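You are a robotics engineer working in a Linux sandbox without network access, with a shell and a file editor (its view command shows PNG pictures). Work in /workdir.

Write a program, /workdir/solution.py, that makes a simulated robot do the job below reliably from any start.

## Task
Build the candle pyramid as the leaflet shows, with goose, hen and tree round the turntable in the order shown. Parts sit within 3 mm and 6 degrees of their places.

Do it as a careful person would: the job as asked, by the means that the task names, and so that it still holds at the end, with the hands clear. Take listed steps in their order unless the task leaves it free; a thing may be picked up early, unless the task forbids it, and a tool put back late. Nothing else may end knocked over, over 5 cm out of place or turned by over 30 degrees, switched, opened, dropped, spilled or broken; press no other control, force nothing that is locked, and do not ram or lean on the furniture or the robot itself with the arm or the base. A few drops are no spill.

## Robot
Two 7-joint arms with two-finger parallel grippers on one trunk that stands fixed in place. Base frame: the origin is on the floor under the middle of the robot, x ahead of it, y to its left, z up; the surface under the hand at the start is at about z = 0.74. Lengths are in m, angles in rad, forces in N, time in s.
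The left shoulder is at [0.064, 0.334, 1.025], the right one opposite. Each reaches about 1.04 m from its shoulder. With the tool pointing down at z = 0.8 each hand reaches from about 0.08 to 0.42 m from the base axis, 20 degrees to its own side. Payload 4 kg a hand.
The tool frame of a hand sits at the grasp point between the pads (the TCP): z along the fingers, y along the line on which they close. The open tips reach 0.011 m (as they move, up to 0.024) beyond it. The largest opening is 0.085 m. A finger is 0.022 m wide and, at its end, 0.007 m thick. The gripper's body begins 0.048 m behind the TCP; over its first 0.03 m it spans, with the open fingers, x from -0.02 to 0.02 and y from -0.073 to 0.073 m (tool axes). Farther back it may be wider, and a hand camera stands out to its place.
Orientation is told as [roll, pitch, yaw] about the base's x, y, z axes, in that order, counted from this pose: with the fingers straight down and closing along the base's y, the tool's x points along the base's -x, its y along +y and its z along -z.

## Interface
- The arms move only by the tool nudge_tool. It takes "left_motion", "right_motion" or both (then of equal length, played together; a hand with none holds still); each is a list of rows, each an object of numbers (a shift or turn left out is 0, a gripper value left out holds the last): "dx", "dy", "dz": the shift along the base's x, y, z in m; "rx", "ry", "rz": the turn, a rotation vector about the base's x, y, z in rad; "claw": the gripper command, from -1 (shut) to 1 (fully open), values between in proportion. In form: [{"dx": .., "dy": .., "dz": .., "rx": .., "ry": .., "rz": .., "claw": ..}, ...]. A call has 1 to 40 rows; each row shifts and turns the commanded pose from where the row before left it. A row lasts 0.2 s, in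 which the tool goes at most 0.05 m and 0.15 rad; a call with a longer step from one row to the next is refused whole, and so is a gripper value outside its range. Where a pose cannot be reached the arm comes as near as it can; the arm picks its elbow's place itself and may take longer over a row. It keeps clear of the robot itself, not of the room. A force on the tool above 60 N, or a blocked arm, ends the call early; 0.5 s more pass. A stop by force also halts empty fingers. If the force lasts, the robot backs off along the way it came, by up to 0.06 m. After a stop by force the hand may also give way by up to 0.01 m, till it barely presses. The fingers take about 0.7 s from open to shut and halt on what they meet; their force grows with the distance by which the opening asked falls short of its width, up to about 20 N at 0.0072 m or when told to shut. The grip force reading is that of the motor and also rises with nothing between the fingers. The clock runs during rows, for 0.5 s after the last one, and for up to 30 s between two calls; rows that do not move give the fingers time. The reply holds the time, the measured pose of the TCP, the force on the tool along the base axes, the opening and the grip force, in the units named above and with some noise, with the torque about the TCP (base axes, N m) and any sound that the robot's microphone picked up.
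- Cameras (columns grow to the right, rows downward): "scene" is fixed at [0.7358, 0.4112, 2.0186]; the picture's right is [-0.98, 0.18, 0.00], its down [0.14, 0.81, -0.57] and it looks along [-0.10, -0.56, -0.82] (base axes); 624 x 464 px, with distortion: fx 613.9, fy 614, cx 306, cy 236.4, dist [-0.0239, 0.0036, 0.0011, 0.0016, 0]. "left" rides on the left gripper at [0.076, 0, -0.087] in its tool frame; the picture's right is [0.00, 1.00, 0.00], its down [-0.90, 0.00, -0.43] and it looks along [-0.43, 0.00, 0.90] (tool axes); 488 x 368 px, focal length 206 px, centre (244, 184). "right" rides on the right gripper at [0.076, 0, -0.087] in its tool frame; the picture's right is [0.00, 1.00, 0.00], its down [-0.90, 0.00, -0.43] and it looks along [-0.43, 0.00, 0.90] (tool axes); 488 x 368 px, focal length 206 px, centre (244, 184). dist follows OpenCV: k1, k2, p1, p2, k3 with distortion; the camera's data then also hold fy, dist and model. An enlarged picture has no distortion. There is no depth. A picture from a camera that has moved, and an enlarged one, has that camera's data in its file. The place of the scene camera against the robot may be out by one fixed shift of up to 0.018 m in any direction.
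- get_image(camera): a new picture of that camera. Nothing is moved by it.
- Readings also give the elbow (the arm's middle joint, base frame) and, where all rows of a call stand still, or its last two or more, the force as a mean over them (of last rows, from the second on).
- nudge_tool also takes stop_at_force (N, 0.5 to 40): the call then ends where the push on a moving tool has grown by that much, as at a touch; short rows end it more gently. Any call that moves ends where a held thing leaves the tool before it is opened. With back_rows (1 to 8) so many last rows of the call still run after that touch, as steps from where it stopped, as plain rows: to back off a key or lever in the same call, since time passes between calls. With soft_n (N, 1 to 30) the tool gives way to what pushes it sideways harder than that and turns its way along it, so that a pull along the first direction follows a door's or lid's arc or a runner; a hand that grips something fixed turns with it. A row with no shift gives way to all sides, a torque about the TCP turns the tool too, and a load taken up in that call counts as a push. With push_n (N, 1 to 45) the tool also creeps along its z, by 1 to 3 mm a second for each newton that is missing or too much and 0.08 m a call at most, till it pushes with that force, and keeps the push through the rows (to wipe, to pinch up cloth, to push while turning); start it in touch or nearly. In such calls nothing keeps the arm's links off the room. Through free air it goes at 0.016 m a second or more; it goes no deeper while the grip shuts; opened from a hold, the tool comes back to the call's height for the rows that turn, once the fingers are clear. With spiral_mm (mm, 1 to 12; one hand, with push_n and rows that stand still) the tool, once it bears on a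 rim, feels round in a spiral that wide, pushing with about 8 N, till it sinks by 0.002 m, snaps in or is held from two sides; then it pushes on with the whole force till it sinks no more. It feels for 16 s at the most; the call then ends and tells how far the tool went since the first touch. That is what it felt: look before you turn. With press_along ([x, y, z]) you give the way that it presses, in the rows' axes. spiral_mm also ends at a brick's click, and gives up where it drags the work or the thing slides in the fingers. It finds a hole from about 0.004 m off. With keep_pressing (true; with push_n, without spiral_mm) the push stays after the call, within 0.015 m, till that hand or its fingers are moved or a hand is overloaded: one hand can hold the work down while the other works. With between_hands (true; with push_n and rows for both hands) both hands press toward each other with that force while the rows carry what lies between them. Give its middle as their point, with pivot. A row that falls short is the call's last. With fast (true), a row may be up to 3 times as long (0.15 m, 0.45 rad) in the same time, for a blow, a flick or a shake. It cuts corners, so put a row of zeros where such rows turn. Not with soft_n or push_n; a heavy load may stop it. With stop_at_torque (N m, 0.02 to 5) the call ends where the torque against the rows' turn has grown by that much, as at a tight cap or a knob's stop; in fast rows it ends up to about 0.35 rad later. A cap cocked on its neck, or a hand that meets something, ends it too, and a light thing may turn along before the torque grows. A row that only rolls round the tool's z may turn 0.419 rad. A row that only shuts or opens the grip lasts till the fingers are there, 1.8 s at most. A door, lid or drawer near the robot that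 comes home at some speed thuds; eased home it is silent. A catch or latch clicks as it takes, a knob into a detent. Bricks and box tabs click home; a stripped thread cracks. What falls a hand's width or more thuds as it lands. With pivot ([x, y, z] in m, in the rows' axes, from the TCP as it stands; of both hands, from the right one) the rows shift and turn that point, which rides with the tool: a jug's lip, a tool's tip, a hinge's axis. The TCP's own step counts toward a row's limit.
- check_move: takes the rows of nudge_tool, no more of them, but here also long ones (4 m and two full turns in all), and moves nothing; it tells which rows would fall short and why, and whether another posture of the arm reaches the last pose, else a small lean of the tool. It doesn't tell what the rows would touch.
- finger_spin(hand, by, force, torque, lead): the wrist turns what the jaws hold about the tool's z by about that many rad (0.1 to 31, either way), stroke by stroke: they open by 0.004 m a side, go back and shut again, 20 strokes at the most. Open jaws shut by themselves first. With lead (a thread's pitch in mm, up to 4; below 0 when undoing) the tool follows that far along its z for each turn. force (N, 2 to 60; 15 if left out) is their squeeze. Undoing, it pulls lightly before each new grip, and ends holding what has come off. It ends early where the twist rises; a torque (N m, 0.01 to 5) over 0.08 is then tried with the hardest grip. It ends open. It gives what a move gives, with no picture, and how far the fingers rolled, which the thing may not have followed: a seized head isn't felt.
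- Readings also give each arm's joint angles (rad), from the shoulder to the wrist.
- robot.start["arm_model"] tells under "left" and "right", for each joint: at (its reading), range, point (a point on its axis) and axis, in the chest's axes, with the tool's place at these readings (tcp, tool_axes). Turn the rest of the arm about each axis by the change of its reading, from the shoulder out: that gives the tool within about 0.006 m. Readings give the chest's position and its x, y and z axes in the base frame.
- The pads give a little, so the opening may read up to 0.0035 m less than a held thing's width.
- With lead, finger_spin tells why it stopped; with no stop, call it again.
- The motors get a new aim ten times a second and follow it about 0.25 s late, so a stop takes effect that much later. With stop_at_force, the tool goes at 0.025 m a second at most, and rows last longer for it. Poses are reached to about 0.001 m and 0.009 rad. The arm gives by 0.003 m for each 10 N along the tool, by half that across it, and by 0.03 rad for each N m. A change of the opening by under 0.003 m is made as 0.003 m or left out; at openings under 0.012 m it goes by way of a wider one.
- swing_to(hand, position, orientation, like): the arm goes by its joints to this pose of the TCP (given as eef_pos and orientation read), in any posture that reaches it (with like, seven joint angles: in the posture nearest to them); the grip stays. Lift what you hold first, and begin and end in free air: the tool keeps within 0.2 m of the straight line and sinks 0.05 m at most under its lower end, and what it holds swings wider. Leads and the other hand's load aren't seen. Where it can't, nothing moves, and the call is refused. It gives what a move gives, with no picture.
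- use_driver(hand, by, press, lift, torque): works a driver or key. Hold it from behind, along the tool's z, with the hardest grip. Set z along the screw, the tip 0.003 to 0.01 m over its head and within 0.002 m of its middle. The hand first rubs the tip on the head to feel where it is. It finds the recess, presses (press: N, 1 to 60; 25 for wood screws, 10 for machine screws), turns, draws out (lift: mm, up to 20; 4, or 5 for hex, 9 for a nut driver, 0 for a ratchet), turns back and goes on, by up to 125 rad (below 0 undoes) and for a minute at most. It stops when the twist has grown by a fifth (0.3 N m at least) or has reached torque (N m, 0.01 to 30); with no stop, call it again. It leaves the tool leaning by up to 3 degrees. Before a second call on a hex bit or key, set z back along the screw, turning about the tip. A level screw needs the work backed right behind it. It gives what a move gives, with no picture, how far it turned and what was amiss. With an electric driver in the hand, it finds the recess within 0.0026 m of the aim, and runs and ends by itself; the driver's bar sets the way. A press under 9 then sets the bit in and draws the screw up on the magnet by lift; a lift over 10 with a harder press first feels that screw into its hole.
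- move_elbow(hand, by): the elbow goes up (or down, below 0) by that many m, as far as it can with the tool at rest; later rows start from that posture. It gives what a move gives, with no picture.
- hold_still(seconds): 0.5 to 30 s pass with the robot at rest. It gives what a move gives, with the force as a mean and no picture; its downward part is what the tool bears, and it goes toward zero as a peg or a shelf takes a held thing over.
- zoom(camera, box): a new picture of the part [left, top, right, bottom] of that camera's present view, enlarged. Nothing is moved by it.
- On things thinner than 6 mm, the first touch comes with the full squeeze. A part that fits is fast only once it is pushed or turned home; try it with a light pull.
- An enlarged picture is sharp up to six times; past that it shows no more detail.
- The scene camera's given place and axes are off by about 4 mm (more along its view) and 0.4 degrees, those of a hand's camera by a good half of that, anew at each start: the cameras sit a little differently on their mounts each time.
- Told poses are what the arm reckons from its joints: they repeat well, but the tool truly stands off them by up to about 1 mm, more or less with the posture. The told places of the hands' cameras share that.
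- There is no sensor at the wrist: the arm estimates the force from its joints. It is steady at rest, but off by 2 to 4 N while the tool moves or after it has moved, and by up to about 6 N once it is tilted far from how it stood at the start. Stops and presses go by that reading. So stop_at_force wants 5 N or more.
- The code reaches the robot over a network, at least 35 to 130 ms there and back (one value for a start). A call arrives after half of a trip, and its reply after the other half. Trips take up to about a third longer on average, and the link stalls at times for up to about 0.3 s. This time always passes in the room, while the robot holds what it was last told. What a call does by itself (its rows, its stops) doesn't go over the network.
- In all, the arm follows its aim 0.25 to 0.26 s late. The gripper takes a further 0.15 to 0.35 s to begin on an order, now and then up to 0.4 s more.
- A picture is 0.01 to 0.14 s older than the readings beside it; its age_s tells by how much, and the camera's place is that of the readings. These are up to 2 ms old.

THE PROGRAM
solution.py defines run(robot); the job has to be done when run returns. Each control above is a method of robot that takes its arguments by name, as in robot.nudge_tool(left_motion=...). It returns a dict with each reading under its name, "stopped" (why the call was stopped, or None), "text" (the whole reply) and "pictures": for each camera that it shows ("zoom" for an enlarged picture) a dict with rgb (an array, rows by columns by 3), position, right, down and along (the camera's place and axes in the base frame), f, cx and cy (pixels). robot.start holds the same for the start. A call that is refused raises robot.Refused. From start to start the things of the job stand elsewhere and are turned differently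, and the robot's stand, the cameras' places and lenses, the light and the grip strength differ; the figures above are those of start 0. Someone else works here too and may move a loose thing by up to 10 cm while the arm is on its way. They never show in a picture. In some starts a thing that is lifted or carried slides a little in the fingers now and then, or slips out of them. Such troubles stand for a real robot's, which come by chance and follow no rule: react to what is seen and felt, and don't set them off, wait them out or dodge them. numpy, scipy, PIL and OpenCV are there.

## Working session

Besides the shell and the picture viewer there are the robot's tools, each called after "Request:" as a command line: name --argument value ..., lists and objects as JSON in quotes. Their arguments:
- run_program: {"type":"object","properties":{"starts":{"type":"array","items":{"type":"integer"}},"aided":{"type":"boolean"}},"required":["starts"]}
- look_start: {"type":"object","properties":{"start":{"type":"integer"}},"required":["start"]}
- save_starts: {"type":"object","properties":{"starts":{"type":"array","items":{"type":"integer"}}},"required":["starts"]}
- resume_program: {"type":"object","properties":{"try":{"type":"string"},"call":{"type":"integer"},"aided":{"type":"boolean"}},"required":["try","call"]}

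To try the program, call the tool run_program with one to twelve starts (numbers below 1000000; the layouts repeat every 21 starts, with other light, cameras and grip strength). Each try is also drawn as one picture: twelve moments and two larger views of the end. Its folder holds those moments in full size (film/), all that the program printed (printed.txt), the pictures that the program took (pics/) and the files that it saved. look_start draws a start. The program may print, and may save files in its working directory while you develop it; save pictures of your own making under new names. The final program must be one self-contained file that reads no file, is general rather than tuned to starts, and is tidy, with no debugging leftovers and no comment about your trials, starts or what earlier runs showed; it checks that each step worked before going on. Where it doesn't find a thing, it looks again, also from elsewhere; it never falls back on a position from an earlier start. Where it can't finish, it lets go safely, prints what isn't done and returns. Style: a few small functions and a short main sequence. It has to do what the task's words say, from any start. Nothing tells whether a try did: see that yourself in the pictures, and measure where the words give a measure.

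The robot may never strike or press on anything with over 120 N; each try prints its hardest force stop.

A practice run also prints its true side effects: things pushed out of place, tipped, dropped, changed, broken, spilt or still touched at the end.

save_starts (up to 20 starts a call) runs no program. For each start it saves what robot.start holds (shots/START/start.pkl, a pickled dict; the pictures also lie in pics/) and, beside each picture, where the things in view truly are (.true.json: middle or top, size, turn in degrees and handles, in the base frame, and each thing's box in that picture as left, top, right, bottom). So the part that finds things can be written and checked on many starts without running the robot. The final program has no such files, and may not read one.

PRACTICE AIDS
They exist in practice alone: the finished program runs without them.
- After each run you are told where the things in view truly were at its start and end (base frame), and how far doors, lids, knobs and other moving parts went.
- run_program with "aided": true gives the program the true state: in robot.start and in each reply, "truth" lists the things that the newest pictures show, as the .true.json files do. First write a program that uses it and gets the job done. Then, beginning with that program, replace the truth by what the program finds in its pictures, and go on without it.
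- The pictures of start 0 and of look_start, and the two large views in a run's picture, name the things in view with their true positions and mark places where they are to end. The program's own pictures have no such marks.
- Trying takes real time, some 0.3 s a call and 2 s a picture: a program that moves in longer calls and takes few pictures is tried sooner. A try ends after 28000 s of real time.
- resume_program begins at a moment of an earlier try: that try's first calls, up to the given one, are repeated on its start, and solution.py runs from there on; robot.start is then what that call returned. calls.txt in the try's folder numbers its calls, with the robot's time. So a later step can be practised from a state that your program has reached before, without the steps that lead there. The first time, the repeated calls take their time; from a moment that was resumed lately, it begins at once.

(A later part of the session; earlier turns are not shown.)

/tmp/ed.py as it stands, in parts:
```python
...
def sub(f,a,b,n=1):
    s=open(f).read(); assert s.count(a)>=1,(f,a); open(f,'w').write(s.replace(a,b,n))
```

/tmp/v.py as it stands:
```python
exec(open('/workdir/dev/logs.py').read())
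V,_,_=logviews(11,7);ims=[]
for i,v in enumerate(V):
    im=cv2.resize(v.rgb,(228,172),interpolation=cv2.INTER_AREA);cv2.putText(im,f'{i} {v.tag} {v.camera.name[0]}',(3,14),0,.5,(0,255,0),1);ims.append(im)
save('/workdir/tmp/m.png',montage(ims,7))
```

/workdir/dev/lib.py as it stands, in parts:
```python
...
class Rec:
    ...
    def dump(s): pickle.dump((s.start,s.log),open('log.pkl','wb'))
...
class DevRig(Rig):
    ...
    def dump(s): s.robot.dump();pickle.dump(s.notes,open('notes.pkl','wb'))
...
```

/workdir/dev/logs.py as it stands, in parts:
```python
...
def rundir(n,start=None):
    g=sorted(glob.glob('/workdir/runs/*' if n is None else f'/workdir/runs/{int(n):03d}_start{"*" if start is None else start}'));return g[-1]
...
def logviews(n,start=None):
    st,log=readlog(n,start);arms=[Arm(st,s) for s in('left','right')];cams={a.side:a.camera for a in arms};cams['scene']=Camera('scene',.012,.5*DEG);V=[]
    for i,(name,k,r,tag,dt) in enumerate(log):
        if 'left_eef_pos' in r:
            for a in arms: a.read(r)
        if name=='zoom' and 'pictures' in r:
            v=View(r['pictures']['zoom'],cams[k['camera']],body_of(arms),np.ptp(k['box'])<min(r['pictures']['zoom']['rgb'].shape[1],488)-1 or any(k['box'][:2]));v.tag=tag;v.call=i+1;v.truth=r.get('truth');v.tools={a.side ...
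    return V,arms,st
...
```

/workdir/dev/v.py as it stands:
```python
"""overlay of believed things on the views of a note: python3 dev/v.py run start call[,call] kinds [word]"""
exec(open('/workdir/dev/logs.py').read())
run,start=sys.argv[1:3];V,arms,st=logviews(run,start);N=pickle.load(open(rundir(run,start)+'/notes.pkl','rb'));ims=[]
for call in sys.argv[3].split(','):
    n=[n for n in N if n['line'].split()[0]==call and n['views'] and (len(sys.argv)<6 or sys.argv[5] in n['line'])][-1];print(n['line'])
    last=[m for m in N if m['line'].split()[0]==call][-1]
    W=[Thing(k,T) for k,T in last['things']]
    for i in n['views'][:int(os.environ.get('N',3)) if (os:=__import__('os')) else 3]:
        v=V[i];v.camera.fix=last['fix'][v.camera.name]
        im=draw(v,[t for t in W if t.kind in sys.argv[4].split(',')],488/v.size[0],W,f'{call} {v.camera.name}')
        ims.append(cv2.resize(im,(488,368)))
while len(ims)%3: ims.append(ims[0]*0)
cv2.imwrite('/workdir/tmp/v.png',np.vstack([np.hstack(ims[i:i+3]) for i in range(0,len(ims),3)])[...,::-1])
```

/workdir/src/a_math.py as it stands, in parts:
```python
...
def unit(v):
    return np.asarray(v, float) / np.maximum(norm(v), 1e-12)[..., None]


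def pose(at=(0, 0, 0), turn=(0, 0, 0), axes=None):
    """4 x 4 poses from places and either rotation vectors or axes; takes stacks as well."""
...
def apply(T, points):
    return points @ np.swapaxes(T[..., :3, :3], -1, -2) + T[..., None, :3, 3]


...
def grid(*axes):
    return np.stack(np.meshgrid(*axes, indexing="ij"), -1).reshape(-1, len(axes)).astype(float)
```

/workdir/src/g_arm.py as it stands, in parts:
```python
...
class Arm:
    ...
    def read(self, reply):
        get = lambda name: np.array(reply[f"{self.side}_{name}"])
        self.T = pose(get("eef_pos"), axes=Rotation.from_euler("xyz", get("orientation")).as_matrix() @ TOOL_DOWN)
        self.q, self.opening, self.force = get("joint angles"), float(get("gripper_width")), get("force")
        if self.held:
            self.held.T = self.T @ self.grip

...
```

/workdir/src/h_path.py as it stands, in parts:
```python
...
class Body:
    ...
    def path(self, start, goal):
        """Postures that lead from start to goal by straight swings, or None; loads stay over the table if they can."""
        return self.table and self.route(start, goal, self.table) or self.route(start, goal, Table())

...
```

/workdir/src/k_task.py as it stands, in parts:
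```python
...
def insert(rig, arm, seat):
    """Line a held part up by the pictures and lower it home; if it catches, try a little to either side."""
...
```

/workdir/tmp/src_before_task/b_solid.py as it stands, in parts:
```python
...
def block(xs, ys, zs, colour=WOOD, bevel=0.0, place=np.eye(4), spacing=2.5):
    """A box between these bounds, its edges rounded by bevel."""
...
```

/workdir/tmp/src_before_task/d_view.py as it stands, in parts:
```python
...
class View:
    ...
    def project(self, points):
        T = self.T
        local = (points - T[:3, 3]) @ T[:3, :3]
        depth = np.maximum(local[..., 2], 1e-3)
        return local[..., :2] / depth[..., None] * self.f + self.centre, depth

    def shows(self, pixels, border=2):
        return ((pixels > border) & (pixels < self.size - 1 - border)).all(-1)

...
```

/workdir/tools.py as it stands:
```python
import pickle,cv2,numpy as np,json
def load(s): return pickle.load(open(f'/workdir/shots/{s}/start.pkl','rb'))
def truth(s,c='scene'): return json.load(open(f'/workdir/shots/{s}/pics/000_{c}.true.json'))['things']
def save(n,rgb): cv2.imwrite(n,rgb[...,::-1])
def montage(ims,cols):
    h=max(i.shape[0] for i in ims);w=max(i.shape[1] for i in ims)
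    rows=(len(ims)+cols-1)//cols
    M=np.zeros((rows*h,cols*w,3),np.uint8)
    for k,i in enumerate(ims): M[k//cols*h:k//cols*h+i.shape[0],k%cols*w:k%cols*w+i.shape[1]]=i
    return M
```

View /workdir/tmp/v.png

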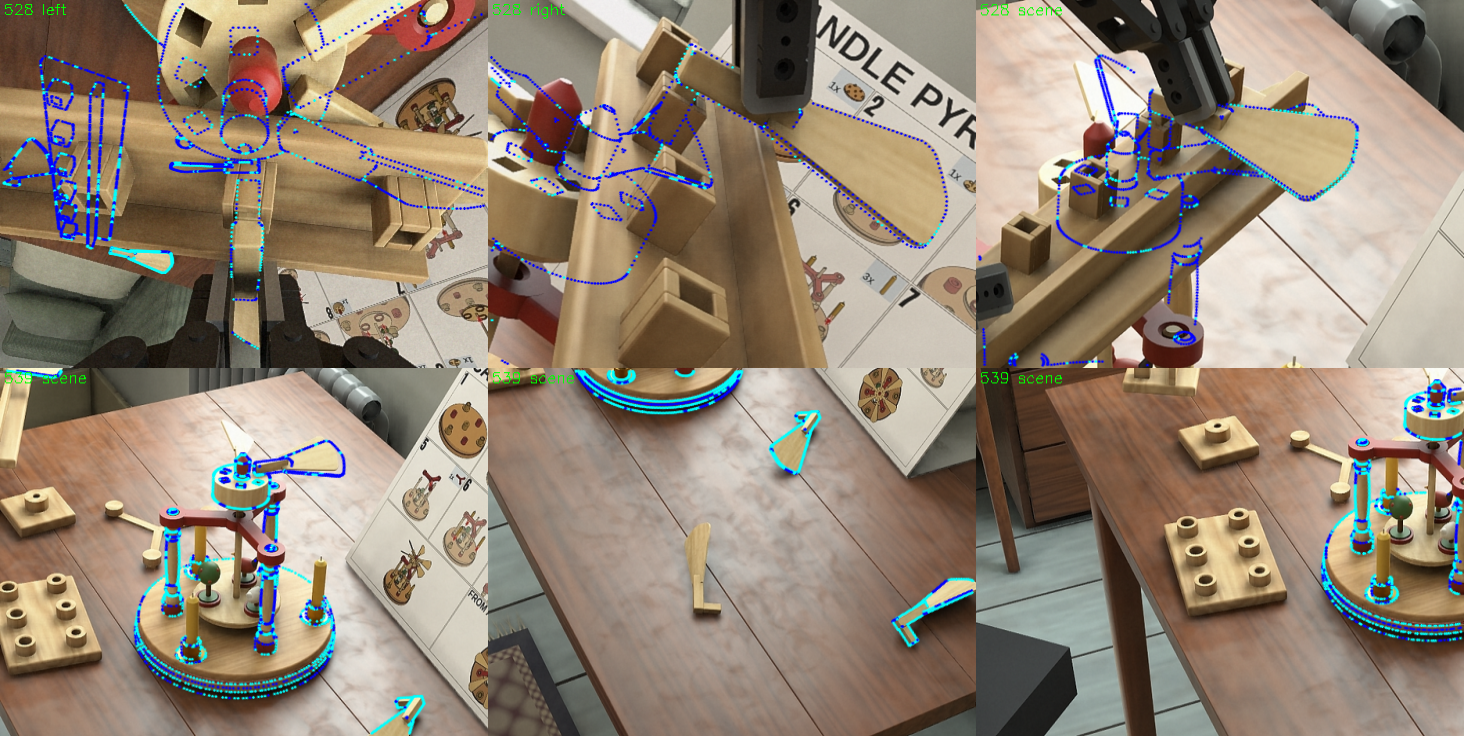

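View /workdir/runs/016_start16/film.png

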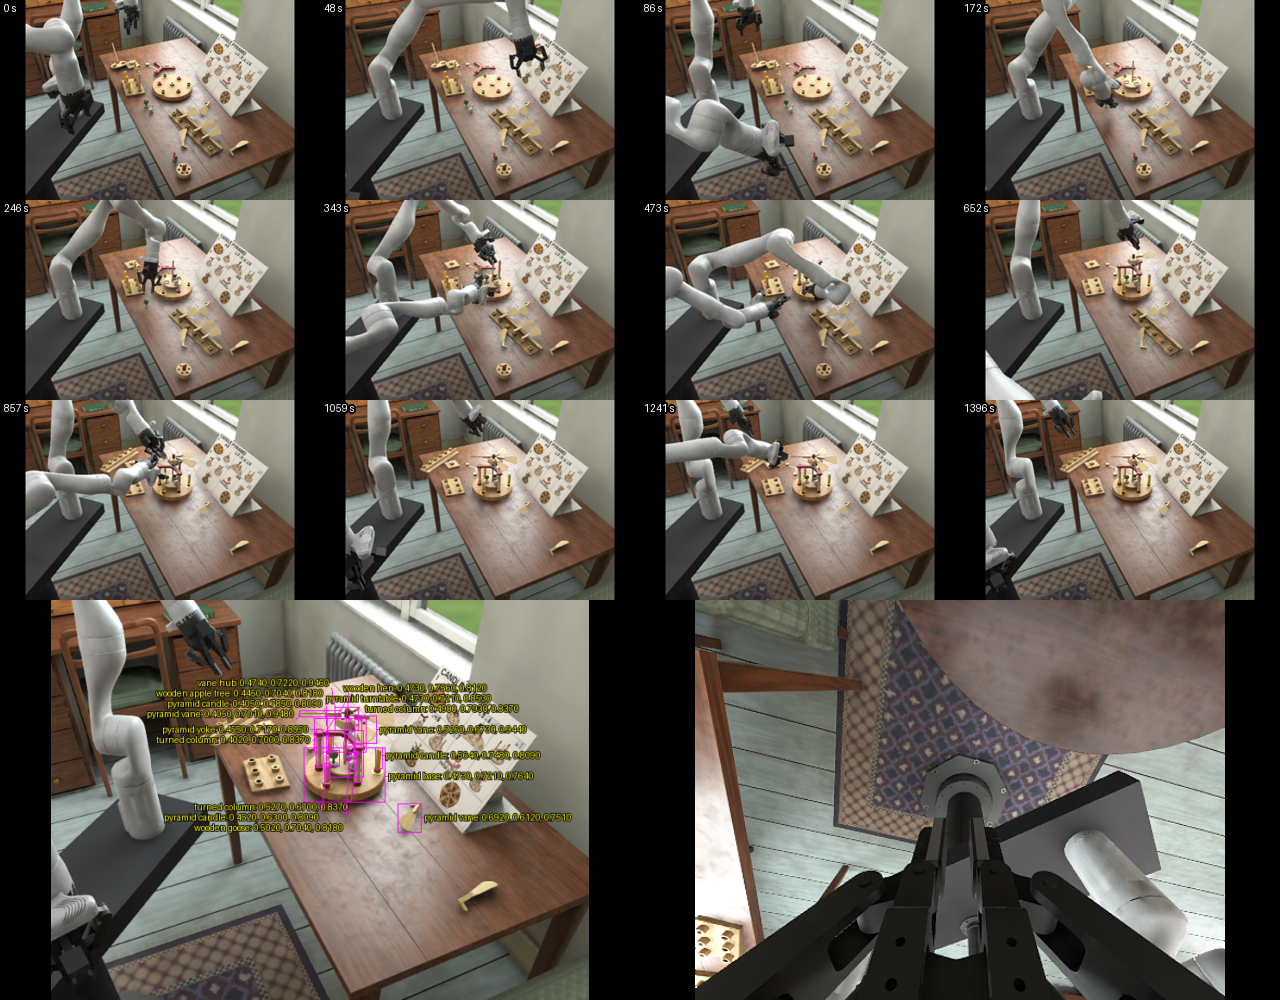

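```bash
cd /workdir; export OPENBLAS_NUM_THREADS=1; cat > dev/h1.py <<'E'
exec(open('/workdir/dev/logs.py').read())
out=[]
for run,start in((16,11),(16,16),(16,44)):
    V,arms,st=logviews(run,start);N=pickle.load(open(rundir(run,start)+'/notes.pkl','rb'));fix=N[-1]['fix']
    for i,v in enumerate(V):
        v.camera.fix=fix[v.camera.name]
        for side,(T,q,op) in v.tools.items():
            if side==v.camera.name: continue
            P=apply(T,np.array([[.076,y,-.095] for y in(-.05,0,.05)]));px,d=v.project(P)
            if v.shows(px,20).all() and d.min()>.05:
                eye=apply(inv(T),v.T[None,:3,3])[0]-[.076,0,-.095]
                out.append((v.f/d[1],run,start,i,side,unit(eye),v))
out.sort(key=lambda o:-o[0]);sel=[]
for o in out:
    if all(o[5]@s[5]<.85 for s in sel): sel.append(o)
for o in sel[:9]: print(o[:6])
pickle.dump([(o[6].rgb,o[6].T,o[6].f,o[6].centre,o[6].tools[o[4]][0]) for o in sel[:9]],open('tmp/hand_views.pkl','wb'))
E
python3 dev/h1.py
cat > dev/h2.py <<'E'
exec(open('/workdir/dev/lib.py').read())
ims=[]
for rgb,T,f,c,tool in pickle.load(open('tmp/hand_views.pkl','rb')):
    k=488/rgb.shape[1];im=cv2.resize(((rgb/255.)**.6*255).astype(np.uint8),None,fx=k,fy=k)
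    def pr(P):
        l=apply(inv(T)@tool,P);return (l[:,:2]/l[:,2:]*f+c+.5)*k-.5,l[:,2]
    for x,y,z,r in WRIST_BALLS:
        p,d=pr(np.array([[x,y,z]]));cv2.circle(im,tuple(p[0].round().astype(int)),int(r*f*k/d[0]),(255,255,0),1)
    B=grid(*eval(sys.argv[1]))*MM;p,_=pr(apply(HAND_CAMERA,B))
    for i in range(8):
        for j in range(i):
            if (B[i]!=B[j]).sum()==1: cv2.line(im,tuple(p[i].round().astype(int)),tuple(p[j].round().astype(int)),(0,255,0),1)
    ims.append(cv2.resize(im,(488,368)))
while len(ims)%3: ims.append(ims[0]*0)
cv2.imwrite('/workdir/tmp/v.png',np.vstack([np.hstack(ims[i:i+3]) for i in range(0,len(ims),3)])[...,::-1])
E
python3 dev/h2.py "(-21,21),(-21,21),(-25,0)"
```

```text
(np.float64(3116.698817818066), 16, 11, 391, 'right', array([ 0.4022,  0.4776, -0.7811]))
(np.float64(2960.5344702259213), 16, 16, 317, 'right', array([ 0.816 ,  0.0374, -0.5768]))
(np.float64(2916.976304134643), 16, 11, 402, 'left', array([ 0.1729, -0.9779, -0.1173]))
(np.float64(2793.761055038405), 16, 11, 232, 'left', array([ 0.3758, -0.4163, -0.8279]))
(np.float64(2708.527381965204), 16, 16, 198, 'right', array([-0.3546,  0.6848, -0.6366]))
(np.float64(2410.6919852037004), 16, 11, 424, 'right', array([-0.5566,  0.3644,  0.7466]))
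(np.float64(1329.2846250352602), 16, 44, 274, 'right', array([-0.3199, -0.2723,  0.9075]))
(np.float64(940.610922059427), 16, 44, 0, 'left', array([-0.8297, -0.2975, -0.4723]))
```

View /workdir/tmp/v.png

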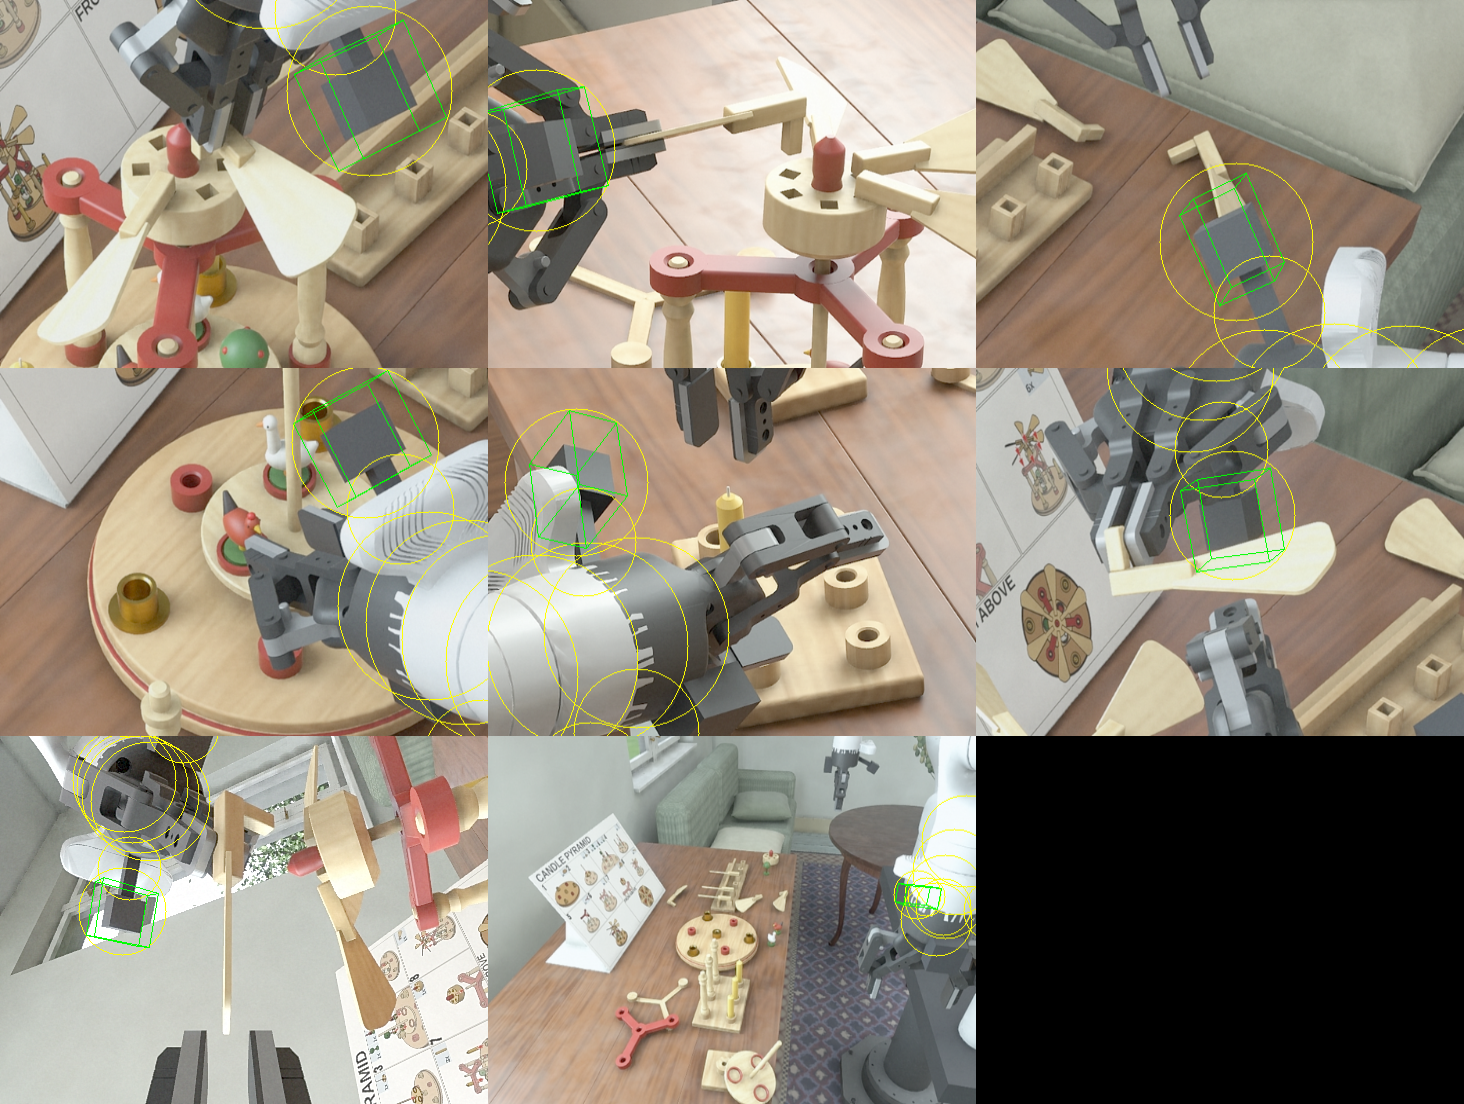

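```bash
cd /workdir; export OPENBLAS_NUM_THREADS=1; cat > dev/h1.py <<'E'
exec(open('/workdir/dev/logs.py').read())
out=[]
for run,start in((16,11),(16,16),(16,44),(15,22)):
    V,arms,st=logviews(run,start);N=pickle.load(open(rundir(run,start)+'/notes.pkl','rb'));fix=N[-1]['fix']
    print([ (a.home[:3,:3]).round(2).tolist() for a in arms])
    for i,v in enumerate(V):
        v.camera.fix=fix[v.camera.name]
        for side,(T,q,op) in v.tools.items():
            if side==v.camera.name: continue
            P=apply(T,np.array([[x,0,z] for x in(-.08,.08) for z in(-.07,-.18)]));px,d=v.project(P)
            if v.shows(px,0).all() and d.min()>.05:
                eye=apply(inv(T),v.T[None,:3,3])[0]-[0,0,-.12]
                out.append((v.f/d[1],run,start,i,side,unit(eye),v))
out.sort(key=lambda o:-o[0]);sel=[]
for o in out:
    if all(o[5]@s[5]<.9 for s in sel): sel.append(o)
for o in sel[:12]: print(o[:6])
pickle.dump([(o[6].rgb,o[6].T,o[6].f,o[6].centre,o[6].tools[o[4]][0]) for o in sel[:12]],open('tmp/hand_views.pkl','wb'))
E
python3 dev/h1.py
cat > dev/h2.py <<'E'
exec(open('/workdir/dev/lib.py').read())
ims=[]
for rgb,T,f,c,tool in pickle.load(open('tmp/hand_views.pkl','rb')):
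    def pr(P):
        l=apply(inv(T)@tool,P);return (l[:,:2]/l[:,2:]*f+c),l[:,2]
    m,d=pr(np.array([[0,0,-.115]]));k=1600*d[0]/f;o=np.array([190,190])-k*m[0]
    im=cv2.warpAffine(((rgb/255.)**.6*255).astype(np.uint8),np.array([[k,0,o[0]],[0,k,o[1]]]),(380,380),flags=cv2.INTER_CUBIC)
    if len(sys.argv)>2:
      for x,y,z,r in WRIST_BALLS:
        p,d=pr(np.array([[x,y,z]]));cv2.circle(im,tuple((p[0]*k+o).round().astype(int)),int(r*f*k/d[0]),(255,255,0),1)
    for (at,turn,half),col in zip(eval(sys.argv[1]),[(0,255,0),(255,0,0),(0,0,255),(255,0,255)]):
        B=grid(*[(-h,h) for h in half])*MM;p=pr(apply(pose(np.multiply(at,MM),Y*turn*DEG),B))[0]*k+o
        for i in range(8):
            for j in range(i):
                if (B[i]!=B[j]).sum()==1: cv2.line(im,tuple(p[i].round().astype(int)),tuple(p[j].round().astype(int)),col,1)
    ims.append(im)
while len(ims)%4: ims.append(ims[0]*0)
cv2.imwrite('/workdir/tmp/v.png',np.vstack([np.hstack(ims[i:i+4]) for i in range(0,len(ims),4)])[...,::-1])
E
python3 dev/h2.py "[((-55,0,-120),0,(20,20,20)),((55,0,-165),0,(15,45,15))]"
```

```text
[[[-1.0, -0.0, 0.0], [0.0, -1.0, -0.0], [0.0, -0.0, 1.0]], [[-1.0, 0.0, -0.0], [-0.0, -1.0, -0.0], [-0.0, -0.0, 1.0]]]
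[[[-1.0, 0.0, -0.0], [-0.0, -1.0, -0.0], [-0.0, -0.0, 1.0]], [[-1.0, -0.0, 0.0], [0.0, -1.0, -0.0], [0.0, -0.0, 1.0]]]
[[[-1.0, 0.0, -0.0], [-0.0, -1.0, 0.0], [-0.0, 0.0, 1.0]], [[-1.0, -0.0, -0.0], [0.0, -1.0, 0.0], [-0.0, 0.0, 1.0]]]
[[[-1.0, 0.0, 0.0], [-0.0, -1.0, 0.0], [0.0, 0.0, 1.0]], [[-1.0, 0.0, -0.0], [-0.0, -1.0, -0.0], [-0.0, -0.0, 1.0]]]
(np.float64(2617.033347020136), 15, 22, 166, 'right', array([-0.1481,  0.3845, -0.9112]))
(np.float64(1387.48144506157), 16, 44, 287, 'right', array([ 0.2985, -0.1833,  0.9366]))
(np.float64(1318.2491964904418), 16, 11, 422, 'right', array([0.0123, 0.5472, 0.8369]))
(np.float64(1065.8742078022965), 16, 11, 0, 'left', array([-0.4795, -0.3738, -0.794 ]))
(np.float64(977.6236005827379), 15, 22, 320, 'left', array([-0.3582,  0.1954,  0.913 ]))
```

View /workdir/tmp/v.png

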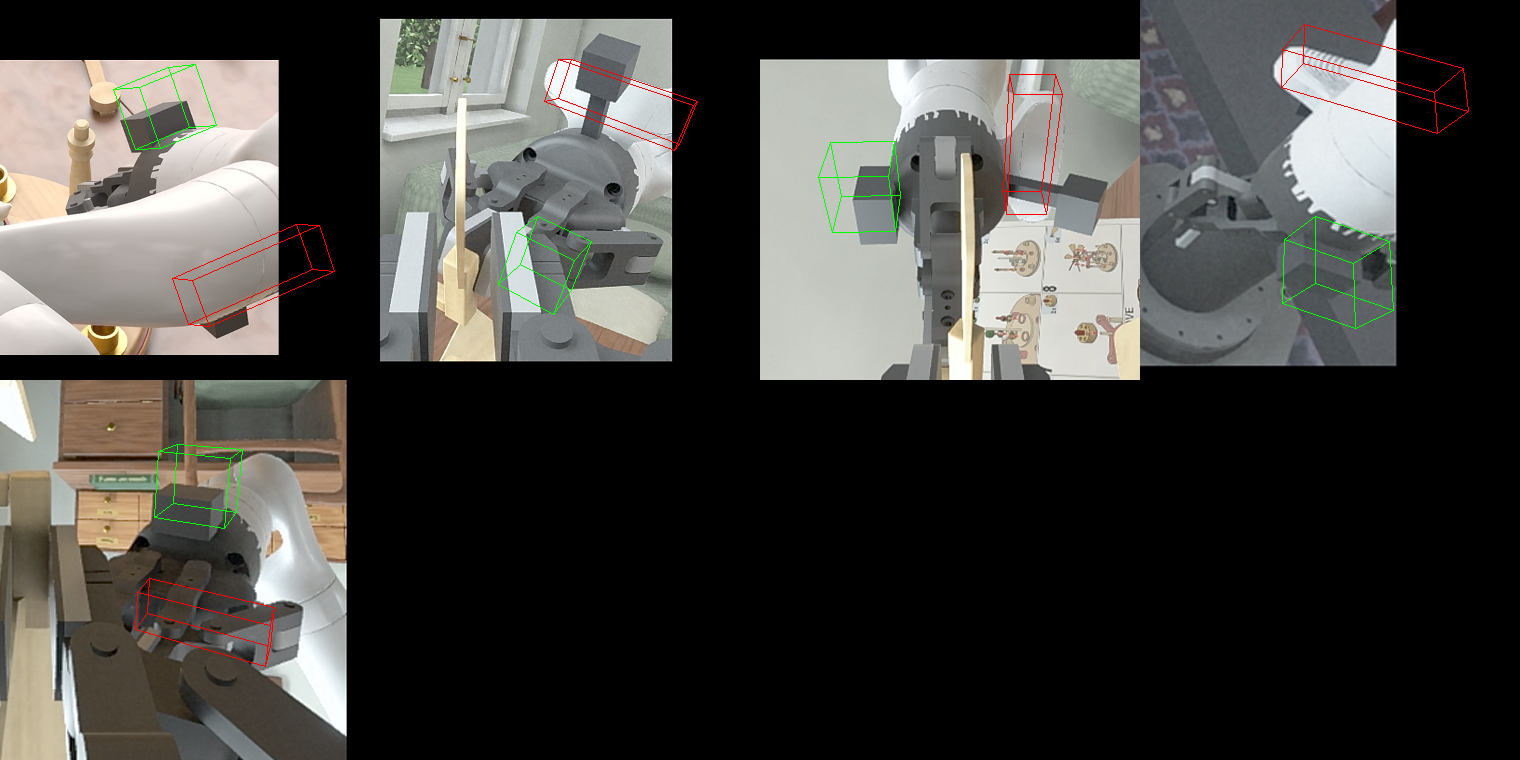

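```bash
cd /workdir; export OPENBLAS_NUM_THREADS=1; cat > dev/h1.py <<'E'
exec(open('/workdir/dev/logs.py').read())
out=[]
for run,start in((16,11),(16,16),(16,44),(15,22)):
    V,arms,st=logviews(run,start);N=pickle.load(open(rundir(run,start)+'/notes.pkl','rb'));fix=N[-1]['fix']
    for i,v in enumerate(V):
        v.camera.fix=fix[v.camera.name]
        for side,(T,q,op) in v.tools.items():
            if side==v.camera.name: continue
            P=apply(T,np.array([[-.05,y,z] for y in(-.015,.015) for z in(-.085,-.11)]));px,d=v.project(P)
            eye=apply(inv(T),v.T[None,:3,3])[0]-[-.05,0,-.1]
            if v.shows(px,0).all() and d.min()>.05 and unit(eye)[0]<.2:
                out.append((v.f/d[1],run,start,i,side,unit(eye),v))
out.sort(key=lambda o:-o[0]);sel=[]
for o in out:
    if all(o[5]@s[5]<.9 for s in sel): sel.append(o)
for o in sel[:8]: print(o[:6])
pickle.dump([(o[6].rgb,o[6].T,o[6].f,o[6].centre,o[6].tools[o[4]][0]) for o in sel[:8]],open('tmp/hand_views.pkl','wb'))
E
python3 dev/h1.py; sed -i 's/np.array(\[\[0,0,-.115\]\]));k=1600/np.array([[-.04,0,-.1]]));k=2800/' dev/h2.py
python3 dev/h2.py "[((-47,0,-98),0,(10,18,18))]"
```

```text
(np.float64(6178.068634156626), 16, 11, 117, 'right', array([-0.456 , -0.1376, -0.8793]))
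(np.float64(3370.093220230351), 16, 44, 258, 'left', array([-0.2478, -0.6555, -0.7134]))
(np.float64(3142.9331349487625), 15, 22, 293, 'right', array([-0.2863,  0.3358, -0.8974]))
(np.float64(2823.811732036507), 16, 11, 137, 'left', array([0.1722, 0.0812, 0.9817]))
(np.float64(2774.661754277135), 16, 16, 168, 'left', array([ 0.1716, -0.3976, -0.9014]))
(np.float64(2692.407046059242), 16, 16, 249, 'left', array([-0.1582,  0.7821, -0.6027]))
(np.float64(2676.6956844746633), 16, 11, 222, 'left', array([-0.7741, -0.3472, -0.5293]))
(np.float64(2470.5761344684124), 16, 44, 309, 'right', array([-0.5776,  0.3015,  0.7586]))
```

View /workdir/tmp/v.png

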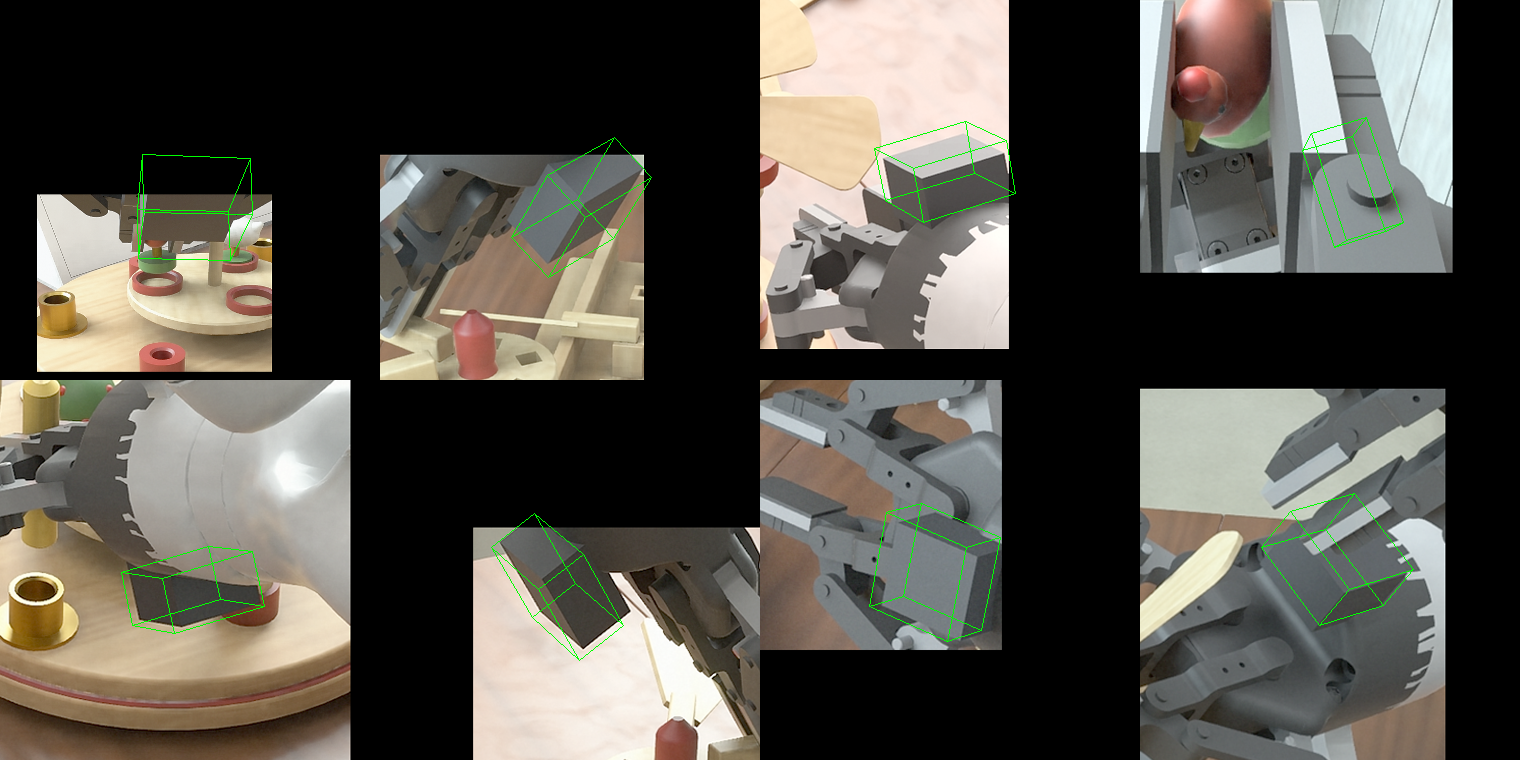

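```bash
cd /workdir; export OPENBLAS_NUM_THREADS=1; cat dev/ed.py; python3 - <<'E'
import sys;sys.path.insert(0,'dev')
from ed import sub
sub('g_arm',"""    solids += block((-30, 30), (-42, 42), (-105, -74), OTHER, 8, spacing=6)
""","""    solids += block((-30, 30), (-42, 42), (-105, -74), OTHER, 8, spacing=6)
    solids += block((-57, -36), (-19, 19), (-117, -80), OTHER, spacing=6)
""")
sub('g_arm',"[-0.055, 0.022, -0.165, 0.028], [-0.055, -0.022, -0.165, 0.028]","[0.056, 0.024, -0.166, 0.027], [0.056, -0.024, -0.166, 0.027]")
E
python3 dev/v.py 16 11 1037,1041,1053 hub,vane 2>&1 | tail -3
```

```text
import re
def sub(f,a,b,n=1):
    s=open(f).read(); assert s.count(a)>=1,(f,a); open(f,'w').write(s.replace(a,b,n))
1037 t=1641 c=504 measure vane(0.67) hub(0.73) v428,429,430 [0.0 0.2 -0.2 | 0.0 -0.0 -0.0]
1041 t=1645 c=505 measure vane(0.69) hub(0.76) v431,432,433 [-0.0 0.1 0.1 | -0.2 0.3 0.1]
1053 t=1654 c=508 measure vane(0.68) hub(0.82) v440,441,442 [0.0 -0.2 0.7 | 0.0 0.2 0.2]Traceback (most recent call last):
  File "<stdin>", line 3, in <module>
  File "/workdir/dev/ed.py", line 3, in sub
    s=open(f).read(); assert s.count(a)>=1,(f,a); open(f,'w').write(s.replace(a,b,n))
      ~~~~^^^
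FileNotFoundError: [Errno 2] No such file or directory: 'g_arm'
```

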